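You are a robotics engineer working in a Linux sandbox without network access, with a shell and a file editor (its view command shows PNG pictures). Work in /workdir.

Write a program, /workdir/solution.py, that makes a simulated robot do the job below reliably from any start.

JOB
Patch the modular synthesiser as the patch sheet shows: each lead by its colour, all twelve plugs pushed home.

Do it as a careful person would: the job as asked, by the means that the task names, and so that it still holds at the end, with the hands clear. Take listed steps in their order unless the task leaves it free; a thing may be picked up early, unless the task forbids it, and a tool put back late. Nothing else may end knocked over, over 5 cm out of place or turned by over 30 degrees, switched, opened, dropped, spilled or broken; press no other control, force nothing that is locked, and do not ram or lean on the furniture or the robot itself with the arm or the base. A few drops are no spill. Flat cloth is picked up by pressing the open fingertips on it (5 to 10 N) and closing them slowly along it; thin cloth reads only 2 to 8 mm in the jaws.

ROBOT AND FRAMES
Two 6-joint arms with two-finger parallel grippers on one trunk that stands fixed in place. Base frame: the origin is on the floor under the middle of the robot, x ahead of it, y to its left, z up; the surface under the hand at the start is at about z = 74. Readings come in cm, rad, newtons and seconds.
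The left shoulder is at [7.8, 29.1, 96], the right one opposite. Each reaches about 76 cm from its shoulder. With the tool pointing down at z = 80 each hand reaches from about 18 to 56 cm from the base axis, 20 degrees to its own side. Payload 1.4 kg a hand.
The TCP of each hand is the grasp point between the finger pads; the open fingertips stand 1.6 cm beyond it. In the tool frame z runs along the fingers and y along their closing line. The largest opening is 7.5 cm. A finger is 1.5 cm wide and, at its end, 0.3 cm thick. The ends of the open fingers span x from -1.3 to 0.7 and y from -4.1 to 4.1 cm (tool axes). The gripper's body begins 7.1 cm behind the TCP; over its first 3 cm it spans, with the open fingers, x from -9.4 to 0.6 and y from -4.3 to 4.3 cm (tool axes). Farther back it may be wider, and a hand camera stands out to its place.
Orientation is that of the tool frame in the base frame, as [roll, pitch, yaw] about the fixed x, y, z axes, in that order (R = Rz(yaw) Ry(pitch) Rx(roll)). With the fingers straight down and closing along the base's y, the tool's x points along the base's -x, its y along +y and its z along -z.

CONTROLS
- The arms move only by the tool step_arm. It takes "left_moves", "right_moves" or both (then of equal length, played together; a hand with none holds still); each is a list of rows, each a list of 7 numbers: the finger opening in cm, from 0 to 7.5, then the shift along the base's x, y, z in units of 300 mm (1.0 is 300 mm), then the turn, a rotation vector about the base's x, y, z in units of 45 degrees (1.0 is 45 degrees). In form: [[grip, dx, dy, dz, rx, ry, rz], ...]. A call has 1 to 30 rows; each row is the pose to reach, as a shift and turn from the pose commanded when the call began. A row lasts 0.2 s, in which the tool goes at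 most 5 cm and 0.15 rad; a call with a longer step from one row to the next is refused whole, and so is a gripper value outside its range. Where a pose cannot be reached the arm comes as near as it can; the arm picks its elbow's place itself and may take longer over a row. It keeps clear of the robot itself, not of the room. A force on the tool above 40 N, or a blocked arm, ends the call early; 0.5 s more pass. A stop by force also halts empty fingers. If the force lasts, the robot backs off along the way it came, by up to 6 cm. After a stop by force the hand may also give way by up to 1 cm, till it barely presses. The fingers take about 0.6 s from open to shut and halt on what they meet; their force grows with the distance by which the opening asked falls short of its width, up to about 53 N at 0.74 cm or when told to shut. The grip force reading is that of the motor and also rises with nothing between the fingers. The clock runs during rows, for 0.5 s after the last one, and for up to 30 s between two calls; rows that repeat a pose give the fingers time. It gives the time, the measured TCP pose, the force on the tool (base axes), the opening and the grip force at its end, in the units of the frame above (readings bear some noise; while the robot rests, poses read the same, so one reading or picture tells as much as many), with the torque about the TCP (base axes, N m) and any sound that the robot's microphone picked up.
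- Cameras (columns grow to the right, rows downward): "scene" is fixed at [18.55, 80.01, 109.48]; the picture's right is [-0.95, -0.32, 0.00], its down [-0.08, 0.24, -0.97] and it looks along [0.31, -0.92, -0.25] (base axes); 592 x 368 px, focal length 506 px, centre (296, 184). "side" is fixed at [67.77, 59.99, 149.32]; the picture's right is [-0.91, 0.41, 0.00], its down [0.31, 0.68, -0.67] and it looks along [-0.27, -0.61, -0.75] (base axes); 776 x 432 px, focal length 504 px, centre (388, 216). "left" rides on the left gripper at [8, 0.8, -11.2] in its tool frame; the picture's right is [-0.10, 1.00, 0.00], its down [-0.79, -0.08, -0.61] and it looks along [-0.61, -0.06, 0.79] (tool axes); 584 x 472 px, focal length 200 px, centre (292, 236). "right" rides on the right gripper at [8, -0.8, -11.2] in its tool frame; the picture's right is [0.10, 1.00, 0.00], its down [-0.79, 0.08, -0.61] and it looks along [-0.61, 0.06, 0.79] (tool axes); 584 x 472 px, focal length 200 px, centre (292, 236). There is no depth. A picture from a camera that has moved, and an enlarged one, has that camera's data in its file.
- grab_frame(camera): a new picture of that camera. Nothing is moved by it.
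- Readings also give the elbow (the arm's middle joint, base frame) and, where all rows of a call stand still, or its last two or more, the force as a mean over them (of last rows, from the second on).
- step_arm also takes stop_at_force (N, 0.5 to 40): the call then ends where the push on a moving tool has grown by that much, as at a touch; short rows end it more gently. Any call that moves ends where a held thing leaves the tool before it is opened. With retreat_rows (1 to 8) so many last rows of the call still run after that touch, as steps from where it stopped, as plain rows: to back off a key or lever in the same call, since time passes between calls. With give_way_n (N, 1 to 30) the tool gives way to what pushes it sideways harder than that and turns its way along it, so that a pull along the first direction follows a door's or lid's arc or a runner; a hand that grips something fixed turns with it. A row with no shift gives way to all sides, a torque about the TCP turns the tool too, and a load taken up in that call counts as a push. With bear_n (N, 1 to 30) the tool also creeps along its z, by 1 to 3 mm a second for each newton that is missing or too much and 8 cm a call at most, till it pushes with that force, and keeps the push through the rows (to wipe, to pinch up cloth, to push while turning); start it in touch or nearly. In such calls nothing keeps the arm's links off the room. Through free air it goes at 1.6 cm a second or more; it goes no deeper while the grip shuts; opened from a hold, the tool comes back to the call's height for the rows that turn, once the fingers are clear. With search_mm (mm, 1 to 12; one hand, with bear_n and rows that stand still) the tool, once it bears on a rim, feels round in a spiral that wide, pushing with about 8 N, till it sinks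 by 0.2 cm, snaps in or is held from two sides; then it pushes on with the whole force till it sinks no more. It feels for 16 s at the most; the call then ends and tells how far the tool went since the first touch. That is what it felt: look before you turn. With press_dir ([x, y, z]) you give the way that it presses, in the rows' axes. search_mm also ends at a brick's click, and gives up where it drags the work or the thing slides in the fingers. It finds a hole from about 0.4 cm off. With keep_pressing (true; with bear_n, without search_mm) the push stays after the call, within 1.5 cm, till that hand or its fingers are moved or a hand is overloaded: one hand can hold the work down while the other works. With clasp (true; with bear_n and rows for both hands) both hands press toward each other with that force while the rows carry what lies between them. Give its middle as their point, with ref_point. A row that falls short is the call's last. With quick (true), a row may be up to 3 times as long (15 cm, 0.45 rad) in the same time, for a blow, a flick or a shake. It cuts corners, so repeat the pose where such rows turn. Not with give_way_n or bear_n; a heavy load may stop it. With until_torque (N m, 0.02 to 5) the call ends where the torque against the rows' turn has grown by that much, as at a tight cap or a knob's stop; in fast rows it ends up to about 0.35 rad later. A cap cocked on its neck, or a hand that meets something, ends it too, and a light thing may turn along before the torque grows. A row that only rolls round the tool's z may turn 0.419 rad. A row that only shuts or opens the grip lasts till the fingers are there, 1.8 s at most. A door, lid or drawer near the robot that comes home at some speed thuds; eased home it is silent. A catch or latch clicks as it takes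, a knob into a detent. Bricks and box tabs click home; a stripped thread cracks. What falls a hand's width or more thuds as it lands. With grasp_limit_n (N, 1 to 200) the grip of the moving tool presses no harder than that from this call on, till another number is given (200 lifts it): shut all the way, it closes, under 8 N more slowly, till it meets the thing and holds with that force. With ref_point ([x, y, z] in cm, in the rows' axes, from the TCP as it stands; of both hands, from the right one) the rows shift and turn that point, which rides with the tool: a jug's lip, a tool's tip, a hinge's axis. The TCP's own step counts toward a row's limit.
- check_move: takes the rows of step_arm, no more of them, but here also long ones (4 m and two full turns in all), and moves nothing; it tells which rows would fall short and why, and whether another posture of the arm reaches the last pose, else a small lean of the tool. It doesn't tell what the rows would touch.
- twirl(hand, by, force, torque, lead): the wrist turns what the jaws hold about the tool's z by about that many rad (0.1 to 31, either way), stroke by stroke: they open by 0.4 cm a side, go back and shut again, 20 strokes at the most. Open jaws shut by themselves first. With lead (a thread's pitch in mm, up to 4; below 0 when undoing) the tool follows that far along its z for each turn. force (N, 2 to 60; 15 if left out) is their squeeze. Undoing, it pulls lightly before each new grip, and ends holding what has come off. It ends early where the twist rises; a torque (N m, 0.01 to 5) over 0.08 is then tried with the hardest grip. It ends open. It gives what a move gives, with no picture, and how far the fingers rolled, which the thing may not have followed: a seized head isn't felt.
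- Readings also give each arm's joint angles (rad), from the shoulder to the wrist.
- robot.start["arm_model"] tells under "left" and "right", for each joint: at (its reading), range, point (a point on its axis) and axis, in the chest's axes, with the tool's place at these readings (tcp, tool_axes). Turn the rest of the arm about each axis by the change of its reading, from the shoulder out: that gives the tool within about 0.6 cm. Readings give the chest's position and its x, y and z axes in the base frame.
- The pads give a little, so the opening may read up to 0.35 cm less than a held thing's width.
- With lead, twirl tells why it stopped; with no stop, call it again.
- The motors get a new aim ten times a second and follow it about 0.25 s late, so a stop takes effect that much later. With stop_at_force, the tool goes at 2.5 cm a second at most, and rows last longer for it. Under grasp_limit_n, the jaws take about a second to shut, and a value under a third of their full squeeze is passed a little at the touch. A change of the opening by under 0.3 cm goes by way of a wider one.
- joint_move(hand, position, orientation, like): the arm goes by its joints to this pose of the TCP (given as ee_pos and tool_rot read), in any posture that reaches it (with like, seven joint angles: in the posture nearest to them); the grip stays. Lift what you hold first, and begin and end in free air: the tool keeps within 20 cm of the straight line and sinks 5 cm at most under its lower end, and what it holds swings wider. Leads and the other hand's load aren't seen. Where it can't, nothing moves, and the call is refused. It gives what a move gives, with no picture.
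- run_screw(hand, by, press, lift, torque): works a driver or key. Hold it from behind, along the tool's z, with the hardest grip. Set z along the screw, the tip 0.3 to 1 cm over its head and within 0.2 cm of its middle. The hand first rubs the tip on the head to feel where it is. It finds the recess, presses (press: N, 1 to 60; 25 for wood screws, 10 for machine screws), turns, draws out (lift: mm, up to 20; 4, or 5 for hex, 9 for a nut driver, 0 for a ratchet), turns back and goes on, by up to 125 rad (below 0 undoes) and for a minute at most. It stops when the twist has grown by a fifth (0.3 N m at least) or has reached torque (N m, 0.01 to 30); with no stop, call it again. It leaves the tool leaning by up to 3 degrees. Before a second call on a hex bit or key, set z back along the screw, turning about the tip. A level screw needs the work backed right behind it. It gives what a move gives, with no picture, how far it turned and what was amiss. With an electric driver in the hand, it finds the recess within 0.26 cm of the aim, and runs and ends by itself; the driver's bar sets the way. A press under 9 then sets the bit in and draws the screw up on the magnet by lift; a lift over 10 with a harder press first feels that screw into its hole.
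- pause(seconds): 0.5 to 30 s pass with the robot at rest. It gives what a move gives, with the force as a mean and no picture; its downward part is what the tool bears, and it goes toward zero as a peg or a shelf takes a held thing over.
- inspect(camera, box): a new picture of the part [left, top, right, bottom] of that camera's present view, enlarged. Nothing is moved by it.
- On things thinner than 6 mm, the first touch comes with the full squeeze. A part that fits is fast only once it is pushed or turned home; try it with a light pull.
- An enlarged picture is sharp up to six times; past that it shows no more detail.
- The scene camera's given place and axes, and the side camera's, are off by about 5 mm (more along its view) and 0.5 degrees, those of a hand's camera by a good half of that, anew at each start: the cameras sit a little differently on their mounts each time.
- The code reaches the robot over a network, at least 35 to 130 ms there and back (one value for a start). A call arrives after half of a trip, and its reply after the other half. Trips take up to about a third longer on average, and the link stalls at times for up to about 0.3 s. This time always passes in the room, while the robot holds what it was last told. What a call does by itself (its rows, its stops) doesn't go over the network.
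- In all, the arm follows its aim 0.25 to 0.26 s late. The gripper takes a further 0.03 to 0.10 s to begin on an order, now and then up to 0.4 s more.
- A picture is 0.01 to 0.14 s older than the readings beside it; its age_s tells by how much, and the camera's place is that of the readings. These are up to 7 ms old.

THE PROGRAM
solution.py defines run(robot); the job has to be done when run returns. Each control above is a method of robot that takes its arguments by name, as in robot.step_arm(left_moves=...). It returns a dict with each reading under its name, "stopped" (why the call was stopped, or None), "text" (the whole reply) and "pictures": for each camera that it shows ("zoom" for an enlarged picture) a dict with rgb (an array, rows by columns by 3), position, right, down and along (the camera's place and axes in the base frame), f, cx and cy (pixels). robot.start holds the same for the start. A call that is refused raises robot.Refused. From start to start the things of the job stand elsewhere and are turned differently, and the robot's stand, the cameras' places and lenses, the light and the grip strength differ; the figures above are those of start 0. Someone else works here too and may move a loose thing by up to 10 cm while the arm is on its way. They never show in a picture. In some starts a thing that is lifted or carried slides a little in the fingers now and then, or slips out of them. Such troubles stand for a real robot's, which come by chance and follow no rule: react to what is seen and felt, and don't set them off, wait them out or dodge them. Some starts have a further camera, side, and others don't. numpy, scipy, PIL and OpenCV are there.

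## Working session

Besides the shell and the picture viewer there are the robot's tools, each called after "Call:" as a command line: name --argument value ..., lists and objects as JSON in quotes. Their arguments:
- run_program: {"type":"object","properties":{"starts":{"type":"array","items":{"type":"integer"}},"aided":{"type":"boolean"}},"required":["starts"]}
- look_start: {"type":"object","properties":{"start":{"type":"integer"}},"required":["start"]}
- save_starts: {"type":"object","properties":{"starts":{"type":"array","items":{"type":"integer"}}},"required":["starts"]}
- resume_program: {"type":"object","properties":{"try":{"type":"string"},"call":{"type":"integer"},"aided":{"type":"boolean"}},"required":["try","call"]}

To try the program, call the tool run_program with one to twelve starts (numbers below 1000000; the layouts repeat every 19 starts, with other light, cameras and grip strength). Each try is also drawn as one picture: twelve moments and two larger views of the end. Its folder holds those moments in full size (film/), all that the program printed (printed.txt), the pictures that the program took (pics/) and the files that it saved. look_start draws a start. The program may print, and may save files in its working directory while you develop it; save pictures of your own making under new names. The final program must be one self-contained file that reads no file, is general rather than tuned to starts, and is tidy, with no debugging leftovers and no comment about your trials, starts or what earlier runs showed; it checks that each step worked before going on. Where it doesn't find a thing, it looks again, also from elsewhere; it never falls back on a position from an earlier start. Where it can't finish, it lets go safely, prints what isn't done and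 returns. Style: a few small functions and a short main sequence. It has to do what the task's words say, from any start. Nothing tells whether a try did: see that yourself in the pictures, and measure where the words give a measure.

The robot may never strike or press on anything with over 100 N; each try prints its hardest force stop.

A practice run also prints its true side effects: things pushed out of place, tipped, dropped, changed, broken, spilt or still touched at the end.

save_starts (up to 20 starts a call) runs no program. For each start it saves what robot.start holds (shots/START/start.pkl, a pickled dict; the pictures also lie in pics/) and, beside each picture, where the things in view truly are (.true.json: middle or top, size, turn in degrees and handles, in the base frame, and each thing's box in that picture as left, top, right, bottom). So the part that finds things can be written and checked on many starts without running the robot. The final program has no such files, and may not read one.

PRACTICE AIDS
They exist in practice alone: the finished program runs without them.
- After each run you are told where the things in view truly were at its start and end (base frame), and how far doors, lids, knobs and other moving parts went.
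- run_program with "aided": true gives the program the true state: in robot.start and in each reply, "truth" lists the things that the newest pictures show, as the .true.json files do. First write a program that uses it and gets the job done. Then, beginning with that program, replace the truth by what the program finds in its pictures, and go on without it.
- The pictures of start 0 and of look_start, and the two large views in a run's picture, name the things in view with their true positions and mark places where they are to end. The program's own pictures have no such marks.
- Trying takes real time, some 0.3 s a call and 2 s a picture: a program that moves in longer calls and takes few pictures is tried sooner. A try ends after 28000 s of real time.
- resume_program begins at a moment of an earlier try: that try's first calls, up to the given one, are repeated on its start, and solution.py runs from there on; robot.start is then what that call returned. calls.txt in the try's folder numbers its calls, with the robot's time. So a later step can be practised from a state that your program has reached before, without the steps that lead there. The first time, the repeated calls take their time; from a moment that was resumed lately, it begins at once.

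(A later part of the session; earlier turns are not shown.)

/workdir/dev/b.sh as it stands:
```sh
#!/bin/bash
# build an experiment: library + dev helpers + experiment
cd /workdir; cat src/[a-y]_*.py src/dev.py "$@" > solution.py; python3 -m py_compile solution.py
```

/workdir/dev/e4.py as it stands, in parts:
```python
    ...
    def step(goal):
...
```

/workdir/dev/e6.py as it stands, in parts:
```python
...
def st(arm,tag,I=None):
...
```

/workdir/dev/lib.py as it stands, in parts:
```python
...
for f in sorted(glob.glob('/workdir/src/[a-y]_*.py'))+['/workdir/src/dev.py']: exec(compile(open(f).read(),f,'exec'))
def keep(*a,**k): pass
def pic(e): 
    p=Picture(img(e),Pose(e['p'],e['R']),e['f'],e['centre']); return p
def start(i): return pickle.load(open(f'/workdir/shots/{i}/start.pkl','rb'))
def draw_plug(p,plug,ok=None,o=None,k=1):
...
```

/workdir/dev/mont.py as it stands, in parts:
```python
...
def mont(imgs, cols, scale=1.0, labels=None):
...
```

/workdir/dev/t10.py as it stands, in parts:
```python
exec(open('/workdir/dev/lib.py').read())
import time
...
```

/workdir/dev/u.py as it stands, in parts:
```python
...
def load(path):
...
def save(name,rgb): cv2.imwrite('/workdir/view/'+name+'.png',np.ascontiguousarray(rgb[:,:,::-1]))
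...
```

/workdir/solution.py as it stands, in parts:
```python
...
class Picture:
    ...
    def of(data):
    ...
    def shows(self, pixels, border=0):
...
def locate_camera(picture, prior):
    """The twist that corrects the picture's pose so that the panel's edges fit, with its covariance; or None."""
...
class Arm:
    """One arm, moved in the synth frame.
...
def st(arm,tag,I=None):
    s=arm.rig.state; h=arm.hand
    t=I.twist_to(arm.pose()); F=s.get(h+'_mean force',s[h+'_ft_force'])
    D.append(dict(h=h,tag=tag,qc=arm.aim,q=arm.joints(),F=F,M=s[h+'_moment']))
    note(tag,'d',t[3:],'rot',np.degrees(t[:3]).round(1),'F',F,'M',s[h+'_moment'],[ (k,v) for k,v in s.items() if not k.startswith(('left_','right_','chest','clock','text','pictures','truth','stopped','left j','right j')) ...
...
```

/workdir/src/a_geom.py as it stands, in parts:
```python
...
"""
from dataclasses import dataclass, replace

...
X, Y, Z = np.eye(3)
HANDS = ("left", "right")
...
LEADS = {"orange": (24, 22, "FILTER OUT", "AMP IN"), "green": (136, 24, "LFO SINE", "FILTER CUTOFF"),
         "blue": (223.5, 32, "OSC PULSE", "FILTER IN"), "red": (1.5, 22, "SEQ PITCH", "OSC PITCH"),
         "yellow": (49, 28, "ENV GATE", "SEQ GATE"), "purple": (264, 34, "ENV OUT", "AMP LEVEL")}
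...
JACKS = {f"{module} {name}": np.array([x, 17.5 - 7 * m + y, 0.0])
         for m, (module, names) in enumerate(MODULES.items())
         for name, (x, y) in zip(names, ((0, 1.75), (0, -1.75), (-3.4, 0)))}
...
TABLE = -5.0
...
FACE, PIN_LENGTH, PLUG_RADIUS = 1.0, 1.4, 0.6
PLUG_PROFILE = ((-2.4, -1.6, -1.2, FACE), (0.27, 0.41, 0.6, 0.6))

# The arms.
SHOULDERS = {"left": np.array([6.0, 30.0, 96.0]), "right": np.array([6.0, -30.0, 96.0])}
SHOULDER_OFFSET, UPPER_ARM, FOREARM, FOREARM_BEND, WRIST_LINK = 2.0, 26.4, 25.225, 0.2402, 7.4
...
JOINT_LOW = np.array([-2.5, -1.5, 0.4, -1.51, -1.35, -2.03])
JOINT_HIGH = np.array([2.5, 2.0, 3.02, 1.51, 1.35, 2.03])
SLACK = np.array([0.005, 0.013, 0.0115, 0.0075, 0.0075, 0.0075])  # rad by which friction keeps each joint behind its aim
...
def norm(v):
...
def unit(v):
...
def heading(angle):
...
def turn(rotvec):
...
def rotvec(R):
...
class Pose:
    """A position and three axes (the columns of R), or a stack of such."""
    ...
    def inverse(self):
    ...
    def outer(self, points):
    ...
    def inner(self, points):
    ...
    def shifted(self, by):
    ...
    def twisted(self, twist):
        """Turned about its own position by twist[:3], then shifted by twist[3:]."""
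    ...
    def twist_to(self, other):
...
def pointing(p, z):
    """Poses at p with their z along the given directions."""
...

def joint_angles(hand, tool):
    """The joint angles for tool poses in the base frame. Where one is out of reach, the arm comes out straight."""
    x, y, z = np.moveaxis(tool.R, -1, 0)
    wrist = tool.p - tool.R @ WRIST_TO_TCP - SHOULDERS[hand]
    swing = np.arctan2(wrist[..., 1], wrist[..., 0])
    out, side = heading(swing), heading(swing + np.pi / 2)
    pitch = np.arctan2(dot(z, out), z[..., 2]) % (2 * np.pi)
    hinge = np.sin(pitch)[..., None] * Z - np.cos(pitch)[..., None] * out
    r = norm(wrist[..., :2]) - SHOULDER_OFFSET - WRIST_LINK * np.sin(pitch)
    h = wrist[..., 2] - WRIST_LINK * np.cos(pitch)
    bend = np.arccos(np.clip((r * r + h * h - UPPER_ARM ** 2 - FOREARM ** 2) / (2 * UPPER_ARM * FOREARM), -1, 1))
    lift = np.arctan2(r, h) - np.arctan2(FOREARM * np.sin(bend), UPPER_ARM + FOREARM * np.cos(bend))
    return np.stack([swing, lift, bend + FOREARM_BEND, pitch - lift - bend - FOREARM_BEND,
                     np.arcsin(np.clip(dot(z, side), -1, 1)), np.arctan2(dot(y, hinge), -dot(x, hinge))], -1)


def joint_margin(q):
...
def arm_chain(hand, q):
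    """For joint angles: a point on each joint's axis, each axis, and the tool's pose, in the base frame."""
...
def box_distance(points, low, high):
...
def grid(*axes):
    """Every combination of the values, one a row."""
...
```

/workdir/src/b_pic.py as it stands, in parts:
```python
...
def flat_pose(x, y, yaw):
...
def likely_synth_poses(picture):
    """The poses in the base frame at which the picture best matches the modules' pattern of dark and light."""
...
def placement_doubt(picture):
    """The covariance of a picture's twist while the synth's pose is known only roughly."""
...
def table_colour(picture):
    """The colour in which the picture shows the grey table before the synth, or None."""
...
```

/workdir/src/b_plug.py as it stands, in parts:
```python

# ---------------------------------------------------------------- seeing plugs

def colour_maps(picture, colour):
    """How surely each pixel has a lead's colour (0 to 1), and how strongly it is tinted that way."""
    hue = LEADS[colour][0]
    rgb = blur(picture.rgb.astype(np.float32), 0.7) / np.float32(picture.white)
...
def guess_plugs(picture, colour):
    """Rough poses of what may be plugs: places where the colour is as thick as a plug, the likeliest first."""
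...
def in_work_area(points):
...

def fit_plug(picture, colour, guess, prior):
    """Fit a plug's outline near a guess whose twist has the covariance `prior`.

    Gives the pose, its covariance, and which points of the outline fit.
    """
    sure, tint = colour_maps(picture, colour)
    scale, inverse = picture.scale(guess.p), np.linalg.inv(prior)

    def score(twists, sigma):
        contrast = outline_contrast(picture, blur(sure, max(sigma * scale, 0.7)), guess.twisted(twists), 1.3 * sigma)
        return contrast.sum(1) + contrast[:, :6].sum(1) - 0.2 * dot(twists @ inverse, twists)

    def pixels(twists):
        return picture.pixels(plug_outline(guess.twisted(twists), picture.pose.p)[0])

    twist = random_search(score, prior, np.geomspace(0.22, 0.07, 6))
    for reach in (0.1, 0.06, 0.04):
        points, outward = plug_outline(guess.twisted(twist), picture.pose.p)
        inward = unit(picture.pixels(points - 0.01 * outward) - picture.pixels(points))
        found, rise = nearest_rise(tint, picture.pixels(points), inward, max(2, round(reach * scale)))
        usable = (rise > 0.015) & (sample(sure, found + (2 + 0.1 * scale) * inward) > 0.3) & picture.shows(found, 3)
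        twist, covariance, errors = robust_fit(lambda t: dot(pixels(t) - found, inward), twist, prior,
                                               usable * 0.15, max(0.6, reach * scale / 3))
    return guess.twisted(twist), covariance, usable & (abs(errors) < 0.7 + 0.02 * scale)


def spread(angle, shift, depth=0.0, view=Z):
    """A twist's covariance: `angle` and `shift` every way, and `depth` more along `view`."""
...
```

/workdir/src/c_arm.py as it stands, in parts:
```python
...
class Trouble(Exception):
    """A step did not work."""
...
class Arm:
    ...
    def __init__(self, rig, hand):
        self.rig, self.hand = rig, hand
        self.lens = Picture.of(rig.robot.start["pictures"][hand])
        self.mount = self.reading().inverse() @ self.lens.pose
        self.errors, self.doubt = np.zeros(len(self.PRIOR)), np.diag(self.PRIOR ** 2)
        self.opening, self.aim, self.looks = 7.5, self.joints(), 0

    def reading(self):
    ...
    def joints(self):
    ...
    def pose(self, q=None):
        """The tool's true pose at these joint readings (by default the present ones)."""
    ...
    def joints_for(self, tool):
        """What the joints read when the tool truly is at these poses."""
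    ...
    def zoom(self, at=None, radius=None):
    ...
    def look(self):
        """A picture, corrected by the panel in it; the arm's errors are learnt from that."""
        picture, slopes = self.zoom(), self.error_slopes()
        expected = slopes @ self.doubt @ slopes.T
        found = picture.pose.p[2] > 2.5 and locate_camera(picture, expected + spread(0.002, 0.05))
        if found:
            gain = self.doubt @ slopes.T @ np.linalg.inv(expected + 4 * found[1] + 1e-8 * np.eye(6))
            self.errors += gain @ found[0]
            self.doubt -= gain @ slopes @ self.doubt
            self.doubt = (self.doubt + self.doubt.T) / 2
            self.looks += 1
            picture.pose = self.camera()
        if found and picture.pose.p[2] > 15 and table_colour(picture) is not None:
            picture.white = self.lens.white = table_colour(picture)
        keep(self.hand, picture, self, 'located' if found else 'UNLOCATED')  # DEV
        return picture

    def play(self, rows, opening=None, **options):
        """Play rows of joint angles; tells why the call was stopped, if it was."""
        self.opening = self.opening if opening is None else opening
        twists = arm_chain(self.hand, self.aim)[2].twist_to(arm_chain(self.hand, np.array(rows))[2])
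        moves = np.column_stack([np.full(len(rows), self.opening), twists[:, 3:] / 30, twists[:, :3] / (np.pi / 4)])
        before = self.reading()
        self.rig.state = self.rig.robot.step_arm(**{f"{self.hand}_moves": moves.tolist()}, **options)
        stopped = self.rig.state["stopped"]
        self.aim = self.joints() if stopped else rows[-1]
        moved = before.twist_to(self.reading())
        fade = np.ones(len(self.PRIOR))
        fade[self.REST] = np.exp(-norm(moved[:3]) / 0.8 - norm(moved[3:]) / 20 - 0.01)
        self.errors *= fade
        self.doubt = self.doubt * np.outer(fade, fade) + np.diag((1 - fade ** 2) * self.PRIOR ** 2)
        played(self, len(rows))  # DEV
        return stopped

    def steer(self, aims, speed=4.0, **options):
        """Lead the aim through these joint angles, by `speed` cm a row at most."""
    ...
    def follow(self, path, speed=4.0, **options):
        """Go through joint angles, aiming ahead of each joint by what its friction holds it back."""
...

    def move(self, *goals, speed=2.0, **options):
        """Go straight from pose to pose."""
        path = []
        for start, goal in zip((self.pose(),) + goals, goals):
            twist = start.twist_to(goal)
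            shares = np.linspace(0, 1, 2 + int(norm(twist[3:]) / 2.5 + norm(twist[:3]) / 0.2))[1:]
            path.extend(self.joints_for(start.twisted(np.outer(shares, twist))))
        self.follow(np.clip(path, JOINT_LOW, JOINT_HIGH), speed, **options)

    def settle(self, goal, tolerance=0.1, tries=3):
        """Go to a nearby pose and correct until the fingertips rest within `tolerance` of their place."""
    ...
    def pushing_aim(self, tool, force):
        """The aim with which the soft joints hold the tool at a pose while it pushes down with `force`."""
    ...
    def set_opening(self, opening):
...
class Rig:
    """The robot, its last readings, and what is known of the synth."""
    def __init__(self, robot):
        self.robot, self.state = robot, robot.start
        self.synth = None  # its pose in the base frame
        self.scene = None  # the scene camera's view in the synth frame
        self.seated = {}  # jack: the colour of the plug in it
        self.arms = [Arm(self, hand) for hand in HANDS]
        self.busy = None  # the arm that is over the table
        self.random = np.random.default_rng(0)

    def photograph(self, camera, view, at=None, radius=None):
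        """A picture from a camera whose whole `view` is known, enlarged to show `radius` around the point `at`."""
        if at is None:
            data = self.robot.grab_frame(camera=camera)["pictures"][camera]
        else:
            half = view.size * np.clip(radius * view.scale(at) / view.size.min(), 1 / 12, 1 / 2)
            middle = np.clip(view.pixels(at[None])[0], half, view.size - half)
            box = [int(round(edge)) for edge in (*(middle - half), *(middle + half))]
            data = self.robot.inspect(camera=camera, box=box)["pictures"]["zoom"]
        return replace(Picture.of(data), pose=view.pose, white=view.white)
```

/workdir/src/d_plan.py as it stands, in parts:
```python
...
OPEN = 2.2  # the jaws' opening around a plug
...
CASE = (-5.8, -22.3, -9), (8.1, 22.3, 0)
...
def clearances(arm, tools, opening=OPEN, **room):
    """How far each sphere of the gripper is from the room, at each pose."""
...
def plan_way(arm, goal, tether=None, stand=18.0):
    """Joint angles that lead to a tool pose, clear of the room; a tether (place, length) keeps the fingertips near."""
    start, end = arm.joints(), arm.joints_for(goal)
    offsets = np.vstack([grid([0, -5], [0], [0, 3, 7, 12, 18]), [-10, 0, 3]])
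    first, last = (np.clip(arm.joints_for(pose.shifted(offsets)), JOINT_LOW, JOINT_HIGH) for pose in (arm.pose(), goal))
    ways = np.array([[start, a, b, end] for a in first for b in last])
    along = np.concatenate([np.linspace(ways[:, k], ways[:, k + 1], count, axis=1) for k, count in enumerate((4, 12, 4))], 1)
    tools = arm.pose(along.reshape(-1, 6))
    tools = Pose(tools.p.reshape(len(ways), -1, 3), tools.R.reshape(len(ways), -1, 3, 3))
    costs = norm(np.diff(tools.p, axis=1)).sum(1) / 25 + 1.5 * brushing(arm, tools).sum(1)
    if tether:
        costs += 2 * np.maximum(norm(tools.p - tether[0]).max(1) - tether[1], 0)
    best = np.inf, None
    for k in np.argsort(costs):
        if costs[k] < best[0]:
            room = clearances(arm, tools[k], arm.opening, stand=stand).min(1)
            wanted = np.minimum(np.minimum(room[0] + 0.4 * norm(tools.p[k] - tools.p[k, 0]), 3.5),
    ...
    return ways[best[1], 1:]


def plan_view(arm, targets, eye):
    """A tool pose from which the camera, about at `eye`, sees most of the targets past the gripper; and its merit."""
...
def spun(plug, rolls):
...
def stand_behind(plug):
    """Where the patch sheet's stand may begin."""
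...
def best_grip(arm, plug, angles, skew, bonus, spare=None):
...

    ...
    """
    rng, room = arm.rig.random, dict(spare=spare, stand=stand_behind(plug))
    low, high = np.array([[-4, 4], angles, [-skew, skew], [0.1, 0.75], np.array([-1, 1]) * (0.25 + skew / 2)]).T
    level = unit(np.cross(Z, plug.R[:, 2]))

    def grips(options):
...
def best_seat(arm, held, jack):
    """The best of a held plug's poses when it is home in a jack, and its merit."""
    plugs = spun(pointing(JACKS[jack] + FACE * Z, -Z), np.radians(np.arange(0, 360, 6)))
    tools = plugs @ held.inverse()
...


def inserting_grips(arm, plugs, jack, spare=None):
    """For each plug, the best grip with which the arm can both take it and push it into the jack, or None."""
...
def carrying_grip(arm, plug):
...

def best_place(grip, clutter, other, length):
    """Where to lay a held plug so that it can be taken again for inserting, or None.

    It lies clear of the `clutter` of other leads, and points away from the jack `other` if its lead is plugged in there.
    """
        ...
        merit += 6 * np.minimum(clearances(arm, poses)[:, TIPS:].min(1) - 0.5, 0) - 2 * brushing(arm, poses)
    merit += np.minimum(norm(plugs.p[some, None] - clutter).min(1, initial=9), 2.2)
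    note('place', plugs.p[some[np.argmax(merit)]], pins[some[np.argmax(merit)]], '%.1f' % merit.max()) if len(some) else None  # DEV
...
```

```bash
cd /workdir; cat > src/e_find.py <<'E'


# ---------------------------------------------------------------- finding things

PARKED = np.array([0.8, 0, 1.55, 1.35, 0, 0])


def find_synth(rig):
    """Find the synth with a fixed camera, or check that it still stands where it was found."""
    for camera in (name for name in ("scene", "side") if name in rig.robot.start["pictures"]):
        view = Picture.of(rig.robot.grab_frame(camera=camera)["pictures"][camera])
        for rough in likely_synth_poses(view):
            seen = replace(view, pose=rough.inverse() @ view.pose)
            picture = rig.photograph(camera, seen, 0 * Z, 15)
            found = locate_camera(picture, placement_doubt(picture))
            if found:
                seen.pose = seen.pose.twisted(found[0])
                seen.white = table_colour(seen)
                synth = view.pose @ seen.pose.inverse()
                synth = flat_pose(*synth.p[:2], np.arctan2(synth.R[1, 0], synth.R[0, 0]))
                if not rig.synth or norm(synth.outer(20 * Y[None]) - rig.synth.outer(20 * Y[None]))[0] + norm(synth.p - rig.synth.p) > 1:
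                    rig.synth = synth
                    note('SYNTH', synth.p, np.degrees(rotvec(synth.R)[2]))  # DEV
                rig.fixed = camera, seen
                return True
    return False


def go(arm, goal, **limits):
    """Bring an arm's tool to a pose in free air, after parking the other arm."""
    rig = arm.rig
    if rig.busy not in (None, arm):
        park(rig.busy)
    rig.busy = arm
    arm.follow(plan_way(arm, goal, **limits))
    arm.trust_readings()


def park(arm):
    q = PARKED * [1 if arm.hand == "left" else -1, 1, 1, 1, 1, 1]
    arm.follow(plan_way(arm, arm.pose(q)) if arm is arm.rig.busy else [q])
    arm.rig.busy = None


def survey(rig, targets, eye, arms):
    """Look at the targets from about `eye` with one of the arms; gives that arm and its picture."""
    for _ in range(3):
        views = [(arm, *plan_view(arm, targets, eye)) for arm in arms]
        arm, tool, merit = max(views, key=lambda view: view[2] + 2 * (view[0] is rig.busy))
        note('survey', arm.hand, eye, ['%.1f' % v[2] for v in views], arm.camera(tool).p if tool else None)  # DEV
        if tool:
            arm.opening = OPEN
            go(arm, tool)
            picture, located = arm.look()
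            if located:
                return arm, picture
            find_synth(rig)
        eye = eye * [0.8, 0.7, 1]
    raise Trouble("the hand's camera doesn't show the panel")


def lying_flat(plug, covariance):
    """A plug's pose, improved by laying it flat on the table or the panel if it may well lie so."""
    ground = 0 if plug.p[2] > TABLE / 2 else TABLE
    slopes = np.array([[*np.cross(plug.R[:, 2], Z), 0, 0, 0], [0, 0, 0, *Z]])
    off = np.array([-plug.R[2, 2], ground + PLUG_RADIUS - plug.p[2]])
    weights = np.linalg.inv(slopes @ covariance @ slopes.T + np.diag([0.02, 0.12]) ** 2)
    note('  flat?', off, '%.1f' % (off @ weights @ off))  # DEV
    return plug.twisted(covariance @ slopes.T @ weights @ off) if off @ weights @ off < 12 else plug


def fit_from_side(rig, colour, plug, covariance, least):
    """A plug's pose and covariance, improved by the fixed camera if that shows at least so many points of it."""
    camera, view = rig.fixed
    if view.shows(view.pixels(plug.p[None]), 10)[0]:
        fitted, closer, fitting = fit_plug(rig.photograph(camera, view, plug.p, 3), colour, plug, covariance)
        if fitting.sum() >= least and fitting[:6].sum() >= 3:
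            return fitted, closer
    return plug, covariance


def locate_plug(arm, colour, rough, from_side=False):
    """The pose of a loose plug that the hand's camera shows near a rough pose, or None."""
    picture = arm.zoom(rough.p, 4)
    fits = [fit_plug(picture, colour, guess, spread(0.25, 0.3, 1.5, guess.p - picture.pose.p))
            for guess in guess_plugs(picture, colour)[:1] + [rough]]
    plug, covariance, fitting = max(fits, key=lambda fit: fit[2].sum())
    if fitting.sum() < 17 or not in_work_area(plug.p):
        return None
    flat = lying_flat(plug, 2 * covariance)
    if flat is plug and from_side:
        plug, covariance = fit_from_side(arm.rig, colour, plug, 2 * covariance + spread(0.02, 0.2), 14)
        return fit_plug(picture, colour, plug, covariance + spread(0.02, 0.2))[0]
    return flat


def note_clutter(rig, picture, colour):
    """Remember where the other leads lie on the table."""
    others = sum(colour_maps(picture, other)[0] for other in LEADS if other != colour)
    rays = picture.rays(np.argwhere(others > 0.5)[:, ::-1] + 0.5)
    points = picture.pose.p + rays * (TABLE - picture.pose.p[2]) / np.minimum(rays[:, 2:], -1e-3)
    rig.clutter = np.unique(np.round(points[in_work_area(points)]), axis=0)


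def find_loose_plugs(rig, colour):
    """Look before the synth and behind it, from ever other places, for the loose plugs of a lead."""
    plugged = rig.jacks_of(colour)
    for attempt in range(6):
        behind = attempt % 2 and (attempt > 1 or not plugged)
        targets = grid([10.5, 14, 18] if behind else np.arange(-23, 2, 3), np.arange(-24, 25, 4), [TABLE + 1])
        targets[box_distance(targets, *CASE) < 0, 2] = 1
        for jack in plugged:
            targets = targets[norm(targets - JACKS[jack]) < LEADS[colour][1] + 4]
        eye = np.array([2 if behind else -16, targets[:, 1].mean(), 26]) + rig.random.normal(0, [2, 5, 1]) * min(rig.failures + attempt // 2, 2)
        arm, picture = survey(rig, targets, eye, rig.arms)
        if not behind:
            note_clutter(rig, picture, colour)
        guesses = [guess for guess in guess_plugs(picture, colour) if not any(
            norm(np.cross(JACKS[jack] + 1.5 * Z - guess.p, unit(guess.p - picture.pose.p))) < 1.6 for jack in plugged)]
        plugs = []
        for guess in guesses[:4]:
            plug = len(plugs) + len(plugged) < 2 and locate_plug(arm, colour, guess)
            if plug and all(norm(plug.p - place) > 2 for place in [p.p for p in plugs] + [JACKS[jack] + Z for jack in plugged]):
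                plugs.append(plug)
                report(rig, colour, 'found', plug)  # DEV
        if plugs:
            return plugs
    raise Trouble(f"no loose {colour} plug is in view")


def height_in_jack(picture, jack, colour):
    """How far a picture shows the plug in a jack to stand above home, or None."""
    plug, _, fitting = fit_plug(picture, colour, home_pose(jack).shifted(0.2 * Z), np.diag([0.03, 0.03, 0.03, 0.08, 0.08, 0.35]) ** 2)
    return plug.p[2] - FACE if fitting.sum() >= 13 and fitting[:6].sum() >= 3 else None


def plug_heights(rig):
    """How far each plugged plug stands above home; None for one that no view shows in its jack."""
    heights = dict.fromkeys(rig.seated)
    for attempt in range(6):
        doubtful = [jack for jack, height in heights.items() if height is None or (attempt < 3 and height > LOOSE)]
        if not doubtful:
            break
        targets = np.array([JACKS[jack] + Z for jack in doubtful])
        first = targets[rig.random.integers(len(targets))]
        eye = np.array([-20, (first if attempt else targets.mean(0))[1], 17]) + rig.random.normal(0, [2, 4, 2]) * min(attempt, 2)
        arm, _ = survey(rig, targets, eye, rig.arms)
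        while doubtful:
            middle = np.array([-1.5, JACKS[doubtful[0]][1], 1])
            picture = arm.zoom(middle, 6.5)
            for jack in [jack for jack in doubtful if abs(JACKS[jack][1] - middle[1]) < 5.5]:
                doubtful.remove(jack)
                seen = [h for h in (heights[jack], height_in_jack(picture, jack, rig.seated[jack])) if h is not None]
                heights[jack] = min(seen, default=None)
        note('heights', {j: h and round(float(h), 2) for j, h in heights.items()})  # DEV
    return heights
E
cat > src/f_work.py <<'E'


# ---------------------------------------------------------------- handling plugs

def choose_grip(rig, colour, plugs):
    """The best grip on one of the plugs, and the jack it goes to; no jack if it must first be laid down elsewhere."""
    def worth(grip):
        return grip.merit + 1.2 * (grip.arm is rig.busy)

    choices = [(worth(grip) + 0.04 * max(norm(plug.p - JACKS[jack]) * (plug is not grip.plug) for plug in plugs), grip, jack)
               for arm in rig.arms for jack in LEADS[colour][2:] if jack not in rig.seated
               for grip in inserting_grips(arm, plugs, jack) if grip]
    if max((merit for merit, _, _ in choices), default=0) < 4:
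        grips = [carrying_grip(arm, plug) for arm in rig.arms for plug in plugs]
        choices += [(worth(grip) - 1.5, grip, None) for grip in grips if grip]
    for merit, grip, jack in sorted(choices, key=lambda c: -c[0])[:3]: note('  choice %.1f' % merit, grip.text, jack, grip.plug.p)  # DEV
    if not choices:
        raise Trouble(f"the {colour} plug can't be gripped where it lies")
    return max(choices, key=lambda choice: choice[0])[1:]


def approach(grip):
    """Stop short of a plug with the jaws open, and look."""
    arm = grip.arm
    if not arm.looks:
        survey(arm.rig, np.array(list(JACKS.values())), np.array([-14, grip.plug.p[1] / 2, 24]), [arm])
    arm.opening = grip.opening
    go(arm, within_reach(arm, grip.tool, 5 * grip.back), stand=stand_behind(grip.plug))
    arm.look()


def take(grip, plug):
    """Close the jaws on a plug, whose pose may differ a little from the grip's."""
    arm = grip.arm
    tool = aligned(grip.plug, plug) @ grip.plug.inverse() @ grip.tool
    arm.settle(tool.shifted(1.5 * grip.back), 0.15, 2)
    arm.settle(tool, 0.12, 2)
    width = arm.set_opening(0)
    note('width', width)  # DEV
    watch(arm.rig, plug.p, 7, 'took')  # DEV
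    arm.grip = grip
    if not 0.9 < width < 1.35:
        release(arm, 4 * grip.back)
        raise Trouble("the jaws didn't close on the plug alone")


def release(arm, away):
    arm.set_opening(OPEN)
    arm.grip = None
    arm.move(within_reach(arm, arm.pose(), away))


def pick_up(rig, colour):
    """Find a loose plug of a lead and lift it; gives the grip and the jack, as choose_grip does."""
    plugs = find_loose_plugs(rig, colour)
    for _ in range(3):
        grip, jack = choose_grip(rig, colour, plugs)
        approach(grip)
        plug = locate_plug(grip.arm, colour, grip.plug, from_side=True)
        if not plug:
            break
        report(rig, colour, 'close', plug)  # DEV
        if norm(plug.p - grip.plug.p) < 1.2 and norm(plug.R[:, 2] - grip.plug.R[:, 2]) < 0.2:
            take(grip, plug)
            grip.arm.move(within_reach(grip.arm, grip.arm.pose(), 4 * grip.back))
            return grip, jack
        plugs = [plug]
    raise Trouble(f"the {colour} plug isn't where it was seen")


def trail(arm, length, tail, goal):
    """Lift a whole lead clear of the synth, set its end down at `tail` and draw it out toward the tool pose `goal`."""
    here, top = arm.pose(), length + 9
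    above = np.array([min(here.p[0], 12), here.p[1], top])
    landing = tail + (length + 2) * Z
    way = [Pose(here.p + share * (above - here.p), here.R) for share in (0.25, 0.5, 1)]
    way += [Pose(place, goal.R) for place in (np.r_[tail[:2], top], landing, (landing + goal.p) / 2 + 2 * Z)]
    arm.follow([tipped_to_reach(arm, tool) for tool in way], speed=3)
    watch(arm.rig, tail + 8 * Z, 25, 'trail')  # DEV


def tether(rig, colour):
    """For a lead with one plug in: the place and the length within which its other plug must stay."""
    return next(((JACKS[jack] + 3 * Z, LEADS[colour][1] - 2) for jack in rig.jacks_of(colour)), None)


def lay_down(grip, colour):
    """Lay the held plug where it can be taken again for inserting."""
    arm, length, limit = grip.arm, LEADS[colour][1], tether(grip.arm.rig, colour)
    place = best_place(grip, limit and limit[0], length)
    if not place:
        raise Trouble(f"there is no place to lay the {colour} plug")
    tool = place @ grip.held.inverse()
    if not limit:
        trail(arm, length, place.p - length * place.R[:, 2], tool)
    go(arm, within_reach(arm, tool, 2.5 * Z), tether=limit)
    arm.settle(tool.shifted(0.1 * Z), 0.2, 2)
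    release(arm, 5 * Z)
    watch(arm.rig, place.p, 20, 'laid')  # DEV


def hover_over(grip, colour, jack):
    """Carry the held plug over a jack and see how it sits in the jaws; gives its pose when home, and in the jaws."""
    arm, rig = grip.arm, grip.arm.rig
    for _ in range(2):
        home = best_seat(arm, grip.held, jack)[0]
        tool = home @ grip.held.inverse()
        go(arm, tool.shifted(max(4.5, 4 - arm.camera(tool).p[2]) * Z), tether=tether(rig, colour))
        if arm.look()[1]:
            break
        find_synth(rig)
    plug = arm.pose() @ grip.held
    plug, covariance, fitting = fit_plug(arm.zoom(plug.p, 2.5), colour, plug, held_spread(arm.pose(), plug), PROTRUDING)
    if fitting.sum() < 6 or abs(arm.width() - 1.1) > 0.25:
        raise Trouble(f"the {colour} plug has slipped in the jaws")
    held = arm.pose().inverse() @ plug
    report(rig, colour, 'in hand', plug)  # DEV
    arm.settle(aligned(plug, home).shifted(2.3 * Z) @ held.inverse(), 0.2, 2)
    plug = fit_from_side(rig, colour, arm.pose() @ held, covariance + spread(0.01, 0.05), 7)[0]
    report(rig, colour, 'from side', plug)  # DEV
    note('held', grip.held.twist_to(arm.pose().inverse() @ plug)[3:], np.degrees(grip.held.twist_to(arm.pose().inverse() @ plug)[:3]))  # DEV
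    return aligned(plug, home), arm.pose().inverse() @ plug


def enter(arm, tool):
    """Lower the held plug's pin into the jack, in which it is home at this tool pose; tells whether it went in."""
    def height():
        note('  at', arm.pose().p - tool.p, arm.rig.state[arm.hand + '_ft_force'])  # DEV
        return (arm.pose().p - tool.p)[2]

    arm.settle(tool.shifted((PIN_LENGTH + 0.3) * Z), 0.06)
    arm.move(tool.shifted((PIN_LENGTH - 0.25) * Z), speed=0.3)
    for force in (5, 7, 7):
        if height() < 0.9:
            return True
        arm.steer([arm.pushing_aim(arm.pose().shifted(-0.2 * Z), force)], speed=1.5)
    if height() > 0.9:
        watch(arm.rig, tool.p, 3, 'search')  # DEV
        arm.play([arm.aim] * 2, bear_n=15, search_mm=4, press_dir=[0, 0, -1])
    return height() < 1.0


def push_home(arm, tool, force):
    """Push the held plug down its jack; tells whether it snapped in."""
    snaps = arm.rig.snaps
    tool = replace(tool, p=np.r_[arm.pose().p[:2], tool.p[2] + 0.25])
    aims = [arm.pushing_aim(tool, share * force) for share in (0.4, 0.7, 0.9, 1, 1, 1)]
    arm.steer(aims[:1])
    arm.play(aims[1:])
    note('  pushed', arm.pose().p - tool.p + 0.25 * Z, arm.rig.state[arm.hand + '_ft_force'], arm.rig.snaps - snaps)  # DEV
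    arm.steer([arm.pushing_aim(replace(tool, p=arm.pose().p), 1)])
    return arm.rig.snaps > snaps


def leave_plug(arm):
    release(arm, Z - 6 * unit(arm.pose().R[:, 2] * [1, 1, 0]))


def insert(grip, colour, jack):
    """Put the held plug into a jack and let go of it."""
    arm, rig = grip.arm, grip.arm.rig
    snaps = rig.snaps
    for _ in range(2):
        home, held = hover_over(grip, colour, jack)
        tool = home @ held.inverse()
        if enter(arm, tool):
            rig.seated[jack] = colour
            push_home(arm, tool, 20)
            leave_plug(arm)
            watch(rig, JACKS[jack] + [-4, 0, 2], 14, 'left')  # DEV
            report(rig, colour, 'SEATED ' + jack, home)  # DEV
            if rig.snaps == snaps:
                press_again(rig, jack, 0.5)
            return
        arm.move(tool.shifted(4 * Z))
    raise Trouble(f"the {colour} plug doesn't enter {jack}")


def press_again(rig, jack, height):
    """Take hold of a plug that stands `height` above home in its jack, and push it home."""
    plug = home_pose(jack).shifted(height * Z)
    grips = [grip for arm in rig.arms for grip in inserting_grips(arm, [plug], jack, spare=jack) if grip]
    if not grips:
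        raise Trouble(f"the plug in {jack} can't be reached")
    grip = max(grips, key=lambda grip: grip.merit + 1.2 * (grip.arm is rig.busy))
    note('AGAIN', jack, grip.text)  # DEV
    approach(grip)
    take(grip, plug)
    grip.arm.grip = None
    push_home(grip.arm, grip.arm.pose().shifted(-height * Z), 28)
    leave_plug(grip.arm)


# ---------------------------------------------------------------- the job

def plug_in(rig, colour):
    """Plug in one more end of a lead, or lay it where that can be done."""
    grip, jack = pick_up(rig, colour)
    if not jack:
        return lay_down(grip, colour)
    if grip.plug.p[0] > 3 and not rig.jacks_of(colour):
        length = LEADS[colour][1]
        tail = np.array([-2, JACKS[jack][1] - np.sign(JACKS[jack][1]) * (length - 2), 0])
        trail(grip.arm, length, tail, best_seat(grip.arm, grip.held, jack)[0].shifted(6 * Z) @ grip.held.inverse())
    insert(grip, colour, jack)


def let_go(rig, colour):
    """After trouble: lay down what is held, open the jaws and see that the synth is where it was."""
    arm = rig.busy
    if arm and arm.grip and arm.width() > 0.2:
        with suppress(Trouble, rig.robot.Refused):
            lay_down(arm.grip, colour)
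    if arm and arm.opening < OPEN:
        with suppress(Trouble, rig.robot.Refused):
            release(arm, 3 * Z - 3 * arm.pose().R[:, 2])
    find_synth(rig)


def attempt(step, rig, colour, *arguments):
    try:
        step(rig, *arguments)
        rig.failures = 0
    except (Trouble, rig.robot.Refused) as trouble:
        print(f"{colour}: {trouble}")
        watch(rig, np.array([-6, 0, 0]), 25, 'trouble')  # DEV
        rig.failures += 1
        let_go(rig, colour)


def patch(rig):
    for colour in LEADS:
        for _ in range(7):
            if len(rig.jacks_of(colour)) < 2 and rig.failures < 4:
                note('=====', colour, len(rig.jacks_of(colour)))  # DEV
                attempt(plug_in, rig, colour, colour)
        rig.failures = 0


def check(rig):
    """Look at every plug, and press on those that stand high; gives the jacks that were not in order."""
    faulty = [jack for _, _, *jacks in LEADS.values() for jack in jacks if jack not in rig.seated]
    for jack, height in plug_heights(rig).items():
        if height is None:
            del rig.seated[jack]
        elif height > LOOSE:
            attempt(press_again, rig, rig.seated[jack], jack, height)
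        else:
            continue
        faulty.append(jack)
    return faulty


def run(robot):
    rig = Rig(robot)
    RIG.append(rig)  # DEV
    for arm in rig.arms:
        park(arm)
    if not any(find_synth(rig) for _ in range(3)):
        return print("Nothing is patched: the synthesiser isn't in view.")
    faulty = list(JACKS)
    for _ in range(ROUNDS):
        patch(rig)
        with suppress(Trouble, robot.Refused):
            faulty = check(rig)
        if not faulty:
            break
    park(rig.busy)
    print("Not sure to be home: " + ", ".join(faulty) if faulty else "All twelve plugs are home.")
E
python3 - <<'E'
s=open('/workdir/src/a_geom.py').read()
s=s.replace("from dataclasses import","from contextlib import suppress\nfrom dataclasses import")
s=s.replace("""PLUG_PROFILE = ((-2.4, -1.6, -1.2, FACE), (0.27, 0.41, 0.6, 0.6))
""","""PLUG_PROFILE = ((-2.4, -1.6, -1.2, FACE), (0.27, 0.41, 0.6, 0.6))
LOOSE = 0.25  # a plug that stands higher than this above the panel is not home
ROUNDS = 1
""")
s=s.replace('''def joint_angles(hand''','''def aligned(plug, other):
    """The pose `other`, spun about its z to be as like `plug` as can be."""
    a, b = plug.R[:, 2], other.R[:, 2]
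    return Pose(other.p, turn(unit(np.cross(a, b)) * np.arctan2(norm(np.cross(a, b)), a @ b)) @ plug.R)


def home_pose(jack):
    return pointing(JACKS[jack] + FACE * Z, -Z)


def joint_angles(hand''')
open('/workdir/src/a_geom.py','w').write(s)

s=open('/workdir/src/b_plug.py').read()
s=s.replace("def fit_plug(picture, colour, guess, prior):","def fit_plug(picture, colour, guess, prior, visible=np.ones(30, bool)):")
s=s.replace("""guess.twisted(twists), 1.3 * sigma)
""","""guess.twisted(twists), 1.3 * sigma) * np.where(visible, 1, 0.3)
""")
s=s.replace("usable = (rise > 0.015) &","usable = visible & (rise > 0.015) &")
s=s.replace("""    return guess.twisted(twist), covariance, usable""","""    fitlog(picture, colour, guess, prior, guess.twisted(twist), covariance, usable & (abs(errors) < 0.7 + 0.02 * scale))  # DEV
    return guess.twisted(twist), covariance, usable""")
s=s.replace("# ---------------------------------------------------------------- seeing plugs\n","# ---------------------------------------------------------------- seeing plugs\n\nPROTRUDING = np.arange(30) < 10  # the points of a plug's outline that stand out of the jaws\n\n")
s+='''

def held_spread(tool, plug):
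    """The covariance of a held plug's twist: it may have slid and turned between the jaws, but hardly across them."""
    closing = tool.R[:, 1]
    covariance = spread(0.025, 0.25, 0.25, plug.R[:, 2])
    covariance[:3, :3] += 0.06 ** 2 * np.outer(closing, closing)
    return covariance
'''
open('/workdir/src/b_plug.py','w').write(s)

s=open('/workdir/src/c_arm.py').read()
s=s.replace("""        self.opening, self.aim, self.looks = 7.5, self.joints(), 0
""","""        self.opening, self.aim, self.looks, self.grip = 7.5, self.joints(), 0, None
""")
s=s.replace('''        """A picture, corrected by the panel in it; the arm's errors are learnt from that."""''','''        """A picture, and whether the panel was found in it; the arm's errors are learnt from that."""''')
s=s.replace("""        keep(self.hand, picture, self, 'located' if found else 'UNLOCATED')  # DEV
        return picture
""","""        relog(picture, 'located' if found else 'UNLOCATED')  # DEV
        return picture, bool(found)
""")
s=s.replace("""        stopped = self.rig.state["stopped"]
""","""        stopped = self.rig.state["stopped"]
        self.rig.snaps += "snap" in str(self.rig.state.get("heard"))
""")
s=s.replace('''    def move(self, *goals''','''    def trust_readings(self):
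        """In free air: take what lies between aim and readings beyond friction as an error of the aim."""
        self.aim = self.joints() + np.clip(self.aim - self.joints(), -1.6 * SLACK, 1.6 * SLACK)

    def move(self, *goals''')
s=s.replace("""        self.scene = None  # the scene camera's view in the synth frame
""","""        self.fixed = None  # the name of the fixed camera that found it, and its view
""")
s=s.replace("""        self.random = np.random.default_rng(0)
""","""        self.clutter = np.zeros((0, 3))  # places on the table where leads lie
        self.snaps = self.failures = 0
        self.random = np.random.default_rng(0)

    def jacks_of(self, colour):
        return [jack for jack, held in self.seated.items() if held == colour]
""")
s=s.replace("""        if at is None:
            data = self.robot.grab_frame(camera=camera)["pictures"][camera]""","""        if at is None:
            data = tapped(self.robot.grab_frame(camera=camera))["pictures"][camera]""")
s=s.replace("""self.robot.inspect(camera=camera, box=box)["pictures"]["zoom"]
""","""tapped(self.robot.inspect(camera=camera, box=box))["pictures"]["zoom"]
        keep(camera, replace(Picture.of(data), pose=view.pose, white=view.white))  # DEV
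""")
open('/workdir/src/c_arm.py','w').write(s)

s=open('/workdir/src/d_plan.py').read()
s=s.replace("start, end = arm.joints(), arm.joints_for(goal)","start, end = arm.joints(), np.clip(arm.joints_for(goal), JOINT_LOW, JOINT_HIGH)")
s=s.replace('''def plan_view(''','''def within_reach(arm, tool, shift):
    """The tool pose shifted by as much of `shift` as the arm can reach, but by a third of it at least."""
    tools = tool.shifted(np.outer(np.linspace(1, 1 / 3, 9), shift))
    return tools[np.argmax(np.minimum(joint_margin(arm.joints_for(tools)), -0.02))]


def tipped_to_reach(arm, tool):
    """Joint angles for a tool pose that is tipped forward as far as the arm needs to reach it."""
    side = heading(arm.joints_for(tool)[0] + np.pi / 2) @ arm.rig.synth.R
    q = arm.joints_for(tool.twisted(np.outer(np.arange(0, -1.8, -0.1), np.r_[side, 0, 0, 0])))
    return np.clip(q[np.argmax(np.minimum(q - JOINT_LOW, JOINT_HIGH - q)[:, :4].min(1).clip(max=0.15))], JOINT_LOW, JOINT_HIGH)


def plan_view(''')
s=s.replace("plugs = spun(pointing(JACKS[jack] + FACE * Z, -Z), ","plugs = spun(home_pose(jack), ")
s=s.replace("def best_place(grip, clutter, other, length):","def best_place(grip, other, length):")
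s=s.replace("It lies clear of the `clutter` of other leads, and points away from the jack `other` if its lead is plugged in there.","It lies clear of other leads, and points away from the place `other` if its lead is plugged in there.")
s=s.replace("plugs.p[some, None] - clutter","plugs.p[some, None] - arm.rig.clutter")
s=s.replace("[-skew, skew], [0.1, 0.75]","[-skew, skew], [0.1 if skew else 0.25, 0.75]")
open('/workdir/src/d_plan.py','w').write(s)
E
cat > src/dev.py <<'E'

import pickle, time as _time
np.set_printoptions(precision=2, suppress=True, linewidth=190)
LOG = [0]; RIG = []; TRUTH = {}; WATCH = True; T0 = _time.time()
def note(*a):
    print('%6.1f' % (RIG[0].state['clock'] if RIG else 0), *a, flush=True)
def dump(d):
    with open('log.pkl', 'ab') as f: pickle.dump(d, f)
def tapped(reply):
    TRUTH['now'] = reply.get('truth') or []
    if 'heard' in reply: note('HEARD in picture', reply['heard'])
    return reply
def keep(cam, picture):
    if not RIG: return
    rig = RIG[0]; n = LOG[0]; LOG[0] += 1
    d = dict(kind='pic', n=n, cam=cam, tag=TRUTH.pop('tag', ''), rgb=cv2.imencode('.png', picture.rgb)[1], p=picture.pose.p, R=picture.pose.R, f=picture.f, centre=picture.centre, white=picture.white, truth=TRUTH.get('now'), clock=rig.state['clock'], seated=dict(rig.seated))
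    for arm in rig.arms:
        if arm.hand == cam or (arm is rig.busy and cam not in HANDS):
            if rig.synth: d.update(hand=arm.hand, tool=(arm.pose().p, arm.pose().R), read=(arm.reading().p, arm.reading().R), opening=arm.opening, errors=arm.errors.copy(), doubt=arm.doubt.copy())
    if rig.synth: d.update(synth=(rig.synth.p, rig.synth.R))
    dump(d); note('pic', n, cam, d['tag'], 'real %d' % (_time.time() - T0))
def relog(picture, tag):
    if RIG: dump(dict(kind='re', n=LOG[0] - 1, tag=tag, p=picture.pose.p, R=picture.pose.R, white=picture.white))
    if tag != 'located': note(tag)
def fitlog(picture, colour, guess, prior, plug, cov, ok):
    if RIG: dump(dict(kind='fit', n=LOG[0] - 1, f=picture.f, colour=colour, guess=(guess.p, guess.R), prior=prior, plug=(plug.p, plug.R), cov=cov, ok=ok))
    note('  fit', colour, int(ok[:6].sum()), int(ok.sum()), plug.p, plug.R[:, 2])
def watch(rig, at, radius, tag=''):
    if not WATCH or not rig.fixed: return
    TRUTH['tag'] = tag
    cam, v = rig.fixed
    if 'side' in rig.robot.start['pictures'] and radius > 5:
        cam = 'side'; v = Picture.of(rig.robot.start['pictures'][cam]); v.pose = rig.synth.inverse() @ v.pose
    rig.photograph(cam, v, np.array(at, float), radius)
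def report(rig, colour, tag, plug):
    T = [(rig.synth.inner(np.array([t['centre']]))[0], t.get('tilt')) for t in TRUTH.get('now') or [] if t['name'] == colour + ' plug']
    t = min(T, key=lambda t: norm(t[0] - plug.p), default=None)
    note(tag, colour, plug.p, plug.R[:, 2], *(('| err', plug.p - t[0], 'tilt %.0f/%s' % (np.degrees(np.arccos(min(1, abs(plug.R[2, 2])))), t[1])) if t else ()))
def played(arm, n):
    s = arm.rig.state
    if s['stopped']: note('STOP', s['stopped'][:150])
    if 'heard' in s: note('HEARD', s['heard'])
    off = (arm.aim - arm.joints()) / SLACK
    if abs(off).max() > 2.5: note('  lag', off.round(1), s[arm.hand + '_ft_force'])
    dump(dict(kind='move', clock=s['clock'], hand=arm.hand, n=n, aim=arm.aim, q=arm.joints(), F=s[arm.hand + '_ft_force'], width=arm.width(), text=s['text'][:300] if s['stopped'] else ''))
E
cat > dev/sh.py <<'E'
#!/usr/bin/env python3
# sh.py run [idx...|tag]  montage of logged pictures, with fits drawn
import sys; sys.path.insert(0,'/workdir/dev')
from u import *
def readall(run):
    L=[]
    with open(sorted(glob.glob(f'/workdir/runs/{run}/log.pkl') or glob.glob(f'/workdir/runs/{run}*/log.pkl'))[-1],'rb') as f:
        while True:
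            try: L.append(pickle.load(f))
            except (EOFError,pickle.UnpicklingError): break
    return L
def readlog(run):
    P=[]
    for e in readall(run):
        k=e.get('kind','pic')
        if k=='pic': e['fits']=[]; P.append(e)
        elif k=='re': P[e['n']].update(tag=e['tag'],p0=P[e['n']]['p'],R0=P[e['n']]['R'],p=e['p'],R=e['R'],white=e['white'])
        elif k=='fit':
            n=e['n']
            while P[n]['f']!=e['f']: n-=1
            P[n]['fits'].append(e)
    return P
def img(e): return cv2.imdecode(e['rgb'],1)
if __name__=='__main__':
    __name__='x'; exec(open('/workdir/dev/lib.py').read())
    L=readlog(sys.argv[1]); idx=[]
    for a in sys.argv[2:]:
        if not a[0].isdigit(): idx+=[i for i,e in enumerate(L) if e['tag']==a]
        elif '-' in a: x,y=a.split('-'); idx+=range(int(x),min(len(L),int(y)+1))
        else: idx.append(int(a))
    idx=sorted(idx) or range(len(L)); n=len(idx); cols=min(n,2 if n==4 else 3 if n<=6 else 4 if n<=12 else 5 if n<=20 else 6 if n<=30 else 8)
    ims=[]
    for i in idx:
        p=pic(L[i]); o=(255*(p.rgb/255.)**.75).astype(np.uint8).copy()
        for f in L[i]['fits'][-1:] if len({f['colour'] for f in L[i]['fits']})==1 and len(L[i]['fits'])<4 else L[i]['fits']: draw_plug(p,Pose(*f['plug']),f['ok'],o,1 if n<7 else 1.5)
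        ims.append(cv2.resize(o,None,fx=584/o.shape[1],fy=584/o.shape[1],interpolation=cv2.INTER_AREA))
    save('a',mont(ims,cols,min(1,1700/584/cols),[f"{i} {L[i]['tag']} {L[i]['clock']:.0f}s" for i in idx]))
E
python3 - <<'E'
s=open('/workdir/dev/lib.py').read()
s=s.replace("def keep(*a,**k): pass\n","")
s=s.replace("e['f'],e['centre']); return p","e['f'],e['centre'],e.get('white',120.)); return p")
open('/workdir/dev/lib.py','w').write(s)
E
bash dev/b.sh && python3 -m pyflakes solution.py 2>&1 | head
```

```text
python3.13: No module named pyflakes
```

```bash
cd /workdir; cat > dev/mock.py <<'E'
exec(open('/workdir/dev/t10.py').read().split("if __name__")[0])
import copy,traceback
def dump(d): pass
def keep(*a): pass
WATCH=False
class Mock:
    class Refused(Exception): pass
    def __init__(s,i):
        s.i=i; s.start=start(i); s.st={k:v for k,v in s.start.items() if k!='pictures'}; s.st['text']=''; s.st['stopped']=None
        s.P={h:Pose(np.array(s.st[h+'_ee_pos']),Rotation.from_euler('xyz',s.st[h+'_tool_rot']).as_matrix()) for h in HANDS}; s.low=9
    def grab_frame(s,camera): return dict(pictures={camera:s.start['pictures'][camera]})
    def inspect(s,camera,box):
        p=dict(s.start['pictures'][camera]); l,t,r,b=box; W=p['rgb'].shape[1]; k=W/(r-l)
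        assert 0<=l<r<=W and 0<=t<b<=p['rgb'].shape[0],box
        p.update(rgb=cv2.resize(p['rgb'][t:b,l:r],None,fx=k,fy=k,interpolation=cv2.INTER_CUBIC),f=p['f']*k,cx=(p['cx']-l)*k,cy=(p['cy']-t)*k)
        return dict(pictures=dict(zoom=p))
    def step_arm(s,left_moves=None,right_moves=None,**o):
        h,M=('left',left_moves) if left_moves else ('right',right_moves); M=np.array(M); assert len(M)<=30
        P0=s.P[h]; last=P0; rig=RIG[0]
        for m in M:
            P=P0.twisted(np.r_[m[4:]*np.pi/4,m[1:4]*30]); t=last.twist_to(P); last=P
            if norm(t[:3])>.15 or norm(t[3:])>5: print('ROW TOO LONG',t); raise SystemExit
            if rig.synth and rig.busy:
                c=clearances(rig.busy,(rig.synth.inverse()@P)[None],rig.busy.opening,stand=24,spare=None)[0,TIPS:].min()
                if c<-.3 and not any(norm((rig.synth.inverse()@P).p-JACKS[j])<8 for j in rig.seated): print('   COLLISION',round(c,2),(rig.synth.inverse()@P).p,traceback.extract_stack()[-5].name)
        s.P[h]=P; s.st=dict(s.st); s.st['clock']+=.7+.2*len(M); s.st.pop('heard',0)
        q=joint_angles(h,P); q=q-np.clip(q-joint_angles(h,Pose(np.array(s.st[h+'_ee_pos']),Rotation.from_euler('xyz',s.st[h+'_tool_rot']).as_matrix())),-SLACK,SLACK); P=arm_chain(h,q)[2]
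        s.st[h+'_ee_pos']=P.p; s.st[h+'_tool_rot']=Rotation.from_matrix(P.R).as_euler('xyz'); s.st[h+'_gripper_width']=max(M[-1,0],1.06)
        if len(M)==5 and traceback.extract_stack()[-3].name=='push_home': s.st['heard']='snap'
        return s.st
def look(self):
    self.looks+=1; return Picture(self.lens.rgb,self.camera(),self.lens.f,self.lens.centre),True
Arm.look=look
W={}
def guess_plugs(picture,colour):
    rig=RIG[0]
    if not W: W.update(plugs(rig.robot.i,rig))
    js=rig.jacks_of(colour)
    if js and W[colour][0].p[2]<-4.3 or js and len(W[colour])==2:
        J=JACKS[js[0]]; d=heading(np.array(np.pi+.8*np.sign(J[1]))); p=J+d*(LEADS[colour][1]-9); p[2]=-3.4; W[colour]=[pointing(p,d-.7*Z)]
    return [p for p in W[colour] if picture.shows(picture.pixels(p.p[None]))[0] and (box_distance(p.p+np.linspace(0,.5,30)[:,None]*(picture.pose.p-p.p),*CASE)>0).all()]
def locate_plug(arm,colour,rough,from_side=False): return rough
def fit_plug(picture,colour,guess,prior,visible=None): return guess,prior/4,np.ones(30,bool)
_bp=best_place
def best_place(grip,other,length):
    r=_bp(grip,other,length)
    for c in W:
        if r and any(norm(p.p-grip.plug.p)<.01 for p in W[c]): W[c]=[r]+([pointing(r.p-(length+4)*r.R[:,2],-r.R[:,2])] if other is None else [])
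    return r
for i in map(int,sys.argv[1:]):
    RIG.clear(); W.clear(); t=time.time(); print('#### layout',i); run(Mock(i)); print('cpu',time.time()-t)
E
python3 dev/mock.py 0 2>&1 | grep -v -e settle -e ' way ' -e '  at ' -e lag -e 'in hand' -e 'from side' -e held -e width | cut -c1-170 | head -120
```

```text
#### layout 0
   4.8 panel 317 504 186 236 doubt 6.5 [-0.34 -0.26  0.41] [-1.35  2.13  0.32]
   4.8 SYNTH [53.9   7.54 79.  ] 0.4508220616766155
   4.8 ===== orange 0
   4.8 survey left [-16.   0.  26.] ['9.2', '9.0'] [-17.5    1.97  32.76]
   8.3 found orange [ 11.51 -18.23  -4.4 ] [ 0.02 -1.    0.  ]
   8.3   choice -0.4 r phi132 tilt-16 skew-2 e0.37 aside0.53 gap0.00 fault0.00 m1.1 None [ 11.51 -18.23  -4.4 ]
   8.3   choice -6.2 l phi-37 tilt7 skew18 e0.52 aside-0.02 gap0.67 fault0.81 m-5.9 None [ 11.51 -18.23  -4.4 ]
   8.3 survey right [-14.    -9.11  24.  ] ['11.3'] [-14.21 -10.45  24.4 ]
  20.4 close orange [ 11.51 -18.23  -4.4 ] [ 0.02 -1.    0.  ]
  25.0 place [-18.  -14.   -4.4] [-0. -1.  0.] 3.0
  38.4 ===== orange 0
  38.4 survey right [-16.   0.  26.] ['9.2', '9.7'] [-17.96  -2.27  28.77]
  41.7 found orange [-18.  -14.   -4.4] [-0. -1.  0.]
  41.7 found orange [-18.   12.   -4.4] [ 0.  1. -0.]
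  41.7   choice 8.7 r phi62 tilt0 skew0 e0.60 aside0.00 gap0.98 fault0.00 m6.1 AMP IN [-18.  -14.   -4.4]
  41.7   choice 8.5 r phi62 tilt0 skew0 e0.59 aside-0.01 gap0.97 fault0.00 m6.1 FILTER OUT [-18.  -14.   -4.4]
  41.7   choice 6.9 l phi59 tilt0 skew0 e0.59 aside0.00 gap0.80 fault0.00 m6.2 FILTER OUT [-18.   12.   -4.4]
  44.4 close orange [-18.  -14.   -4.4] [-0. -1.  0.]
   COLLISION -1.11 [ -3.5  -16.96  -0.83] insert
ROW TOO LONG [-0.08  0.15  0.01 -3.56 -1.84 -3.5 ]
```

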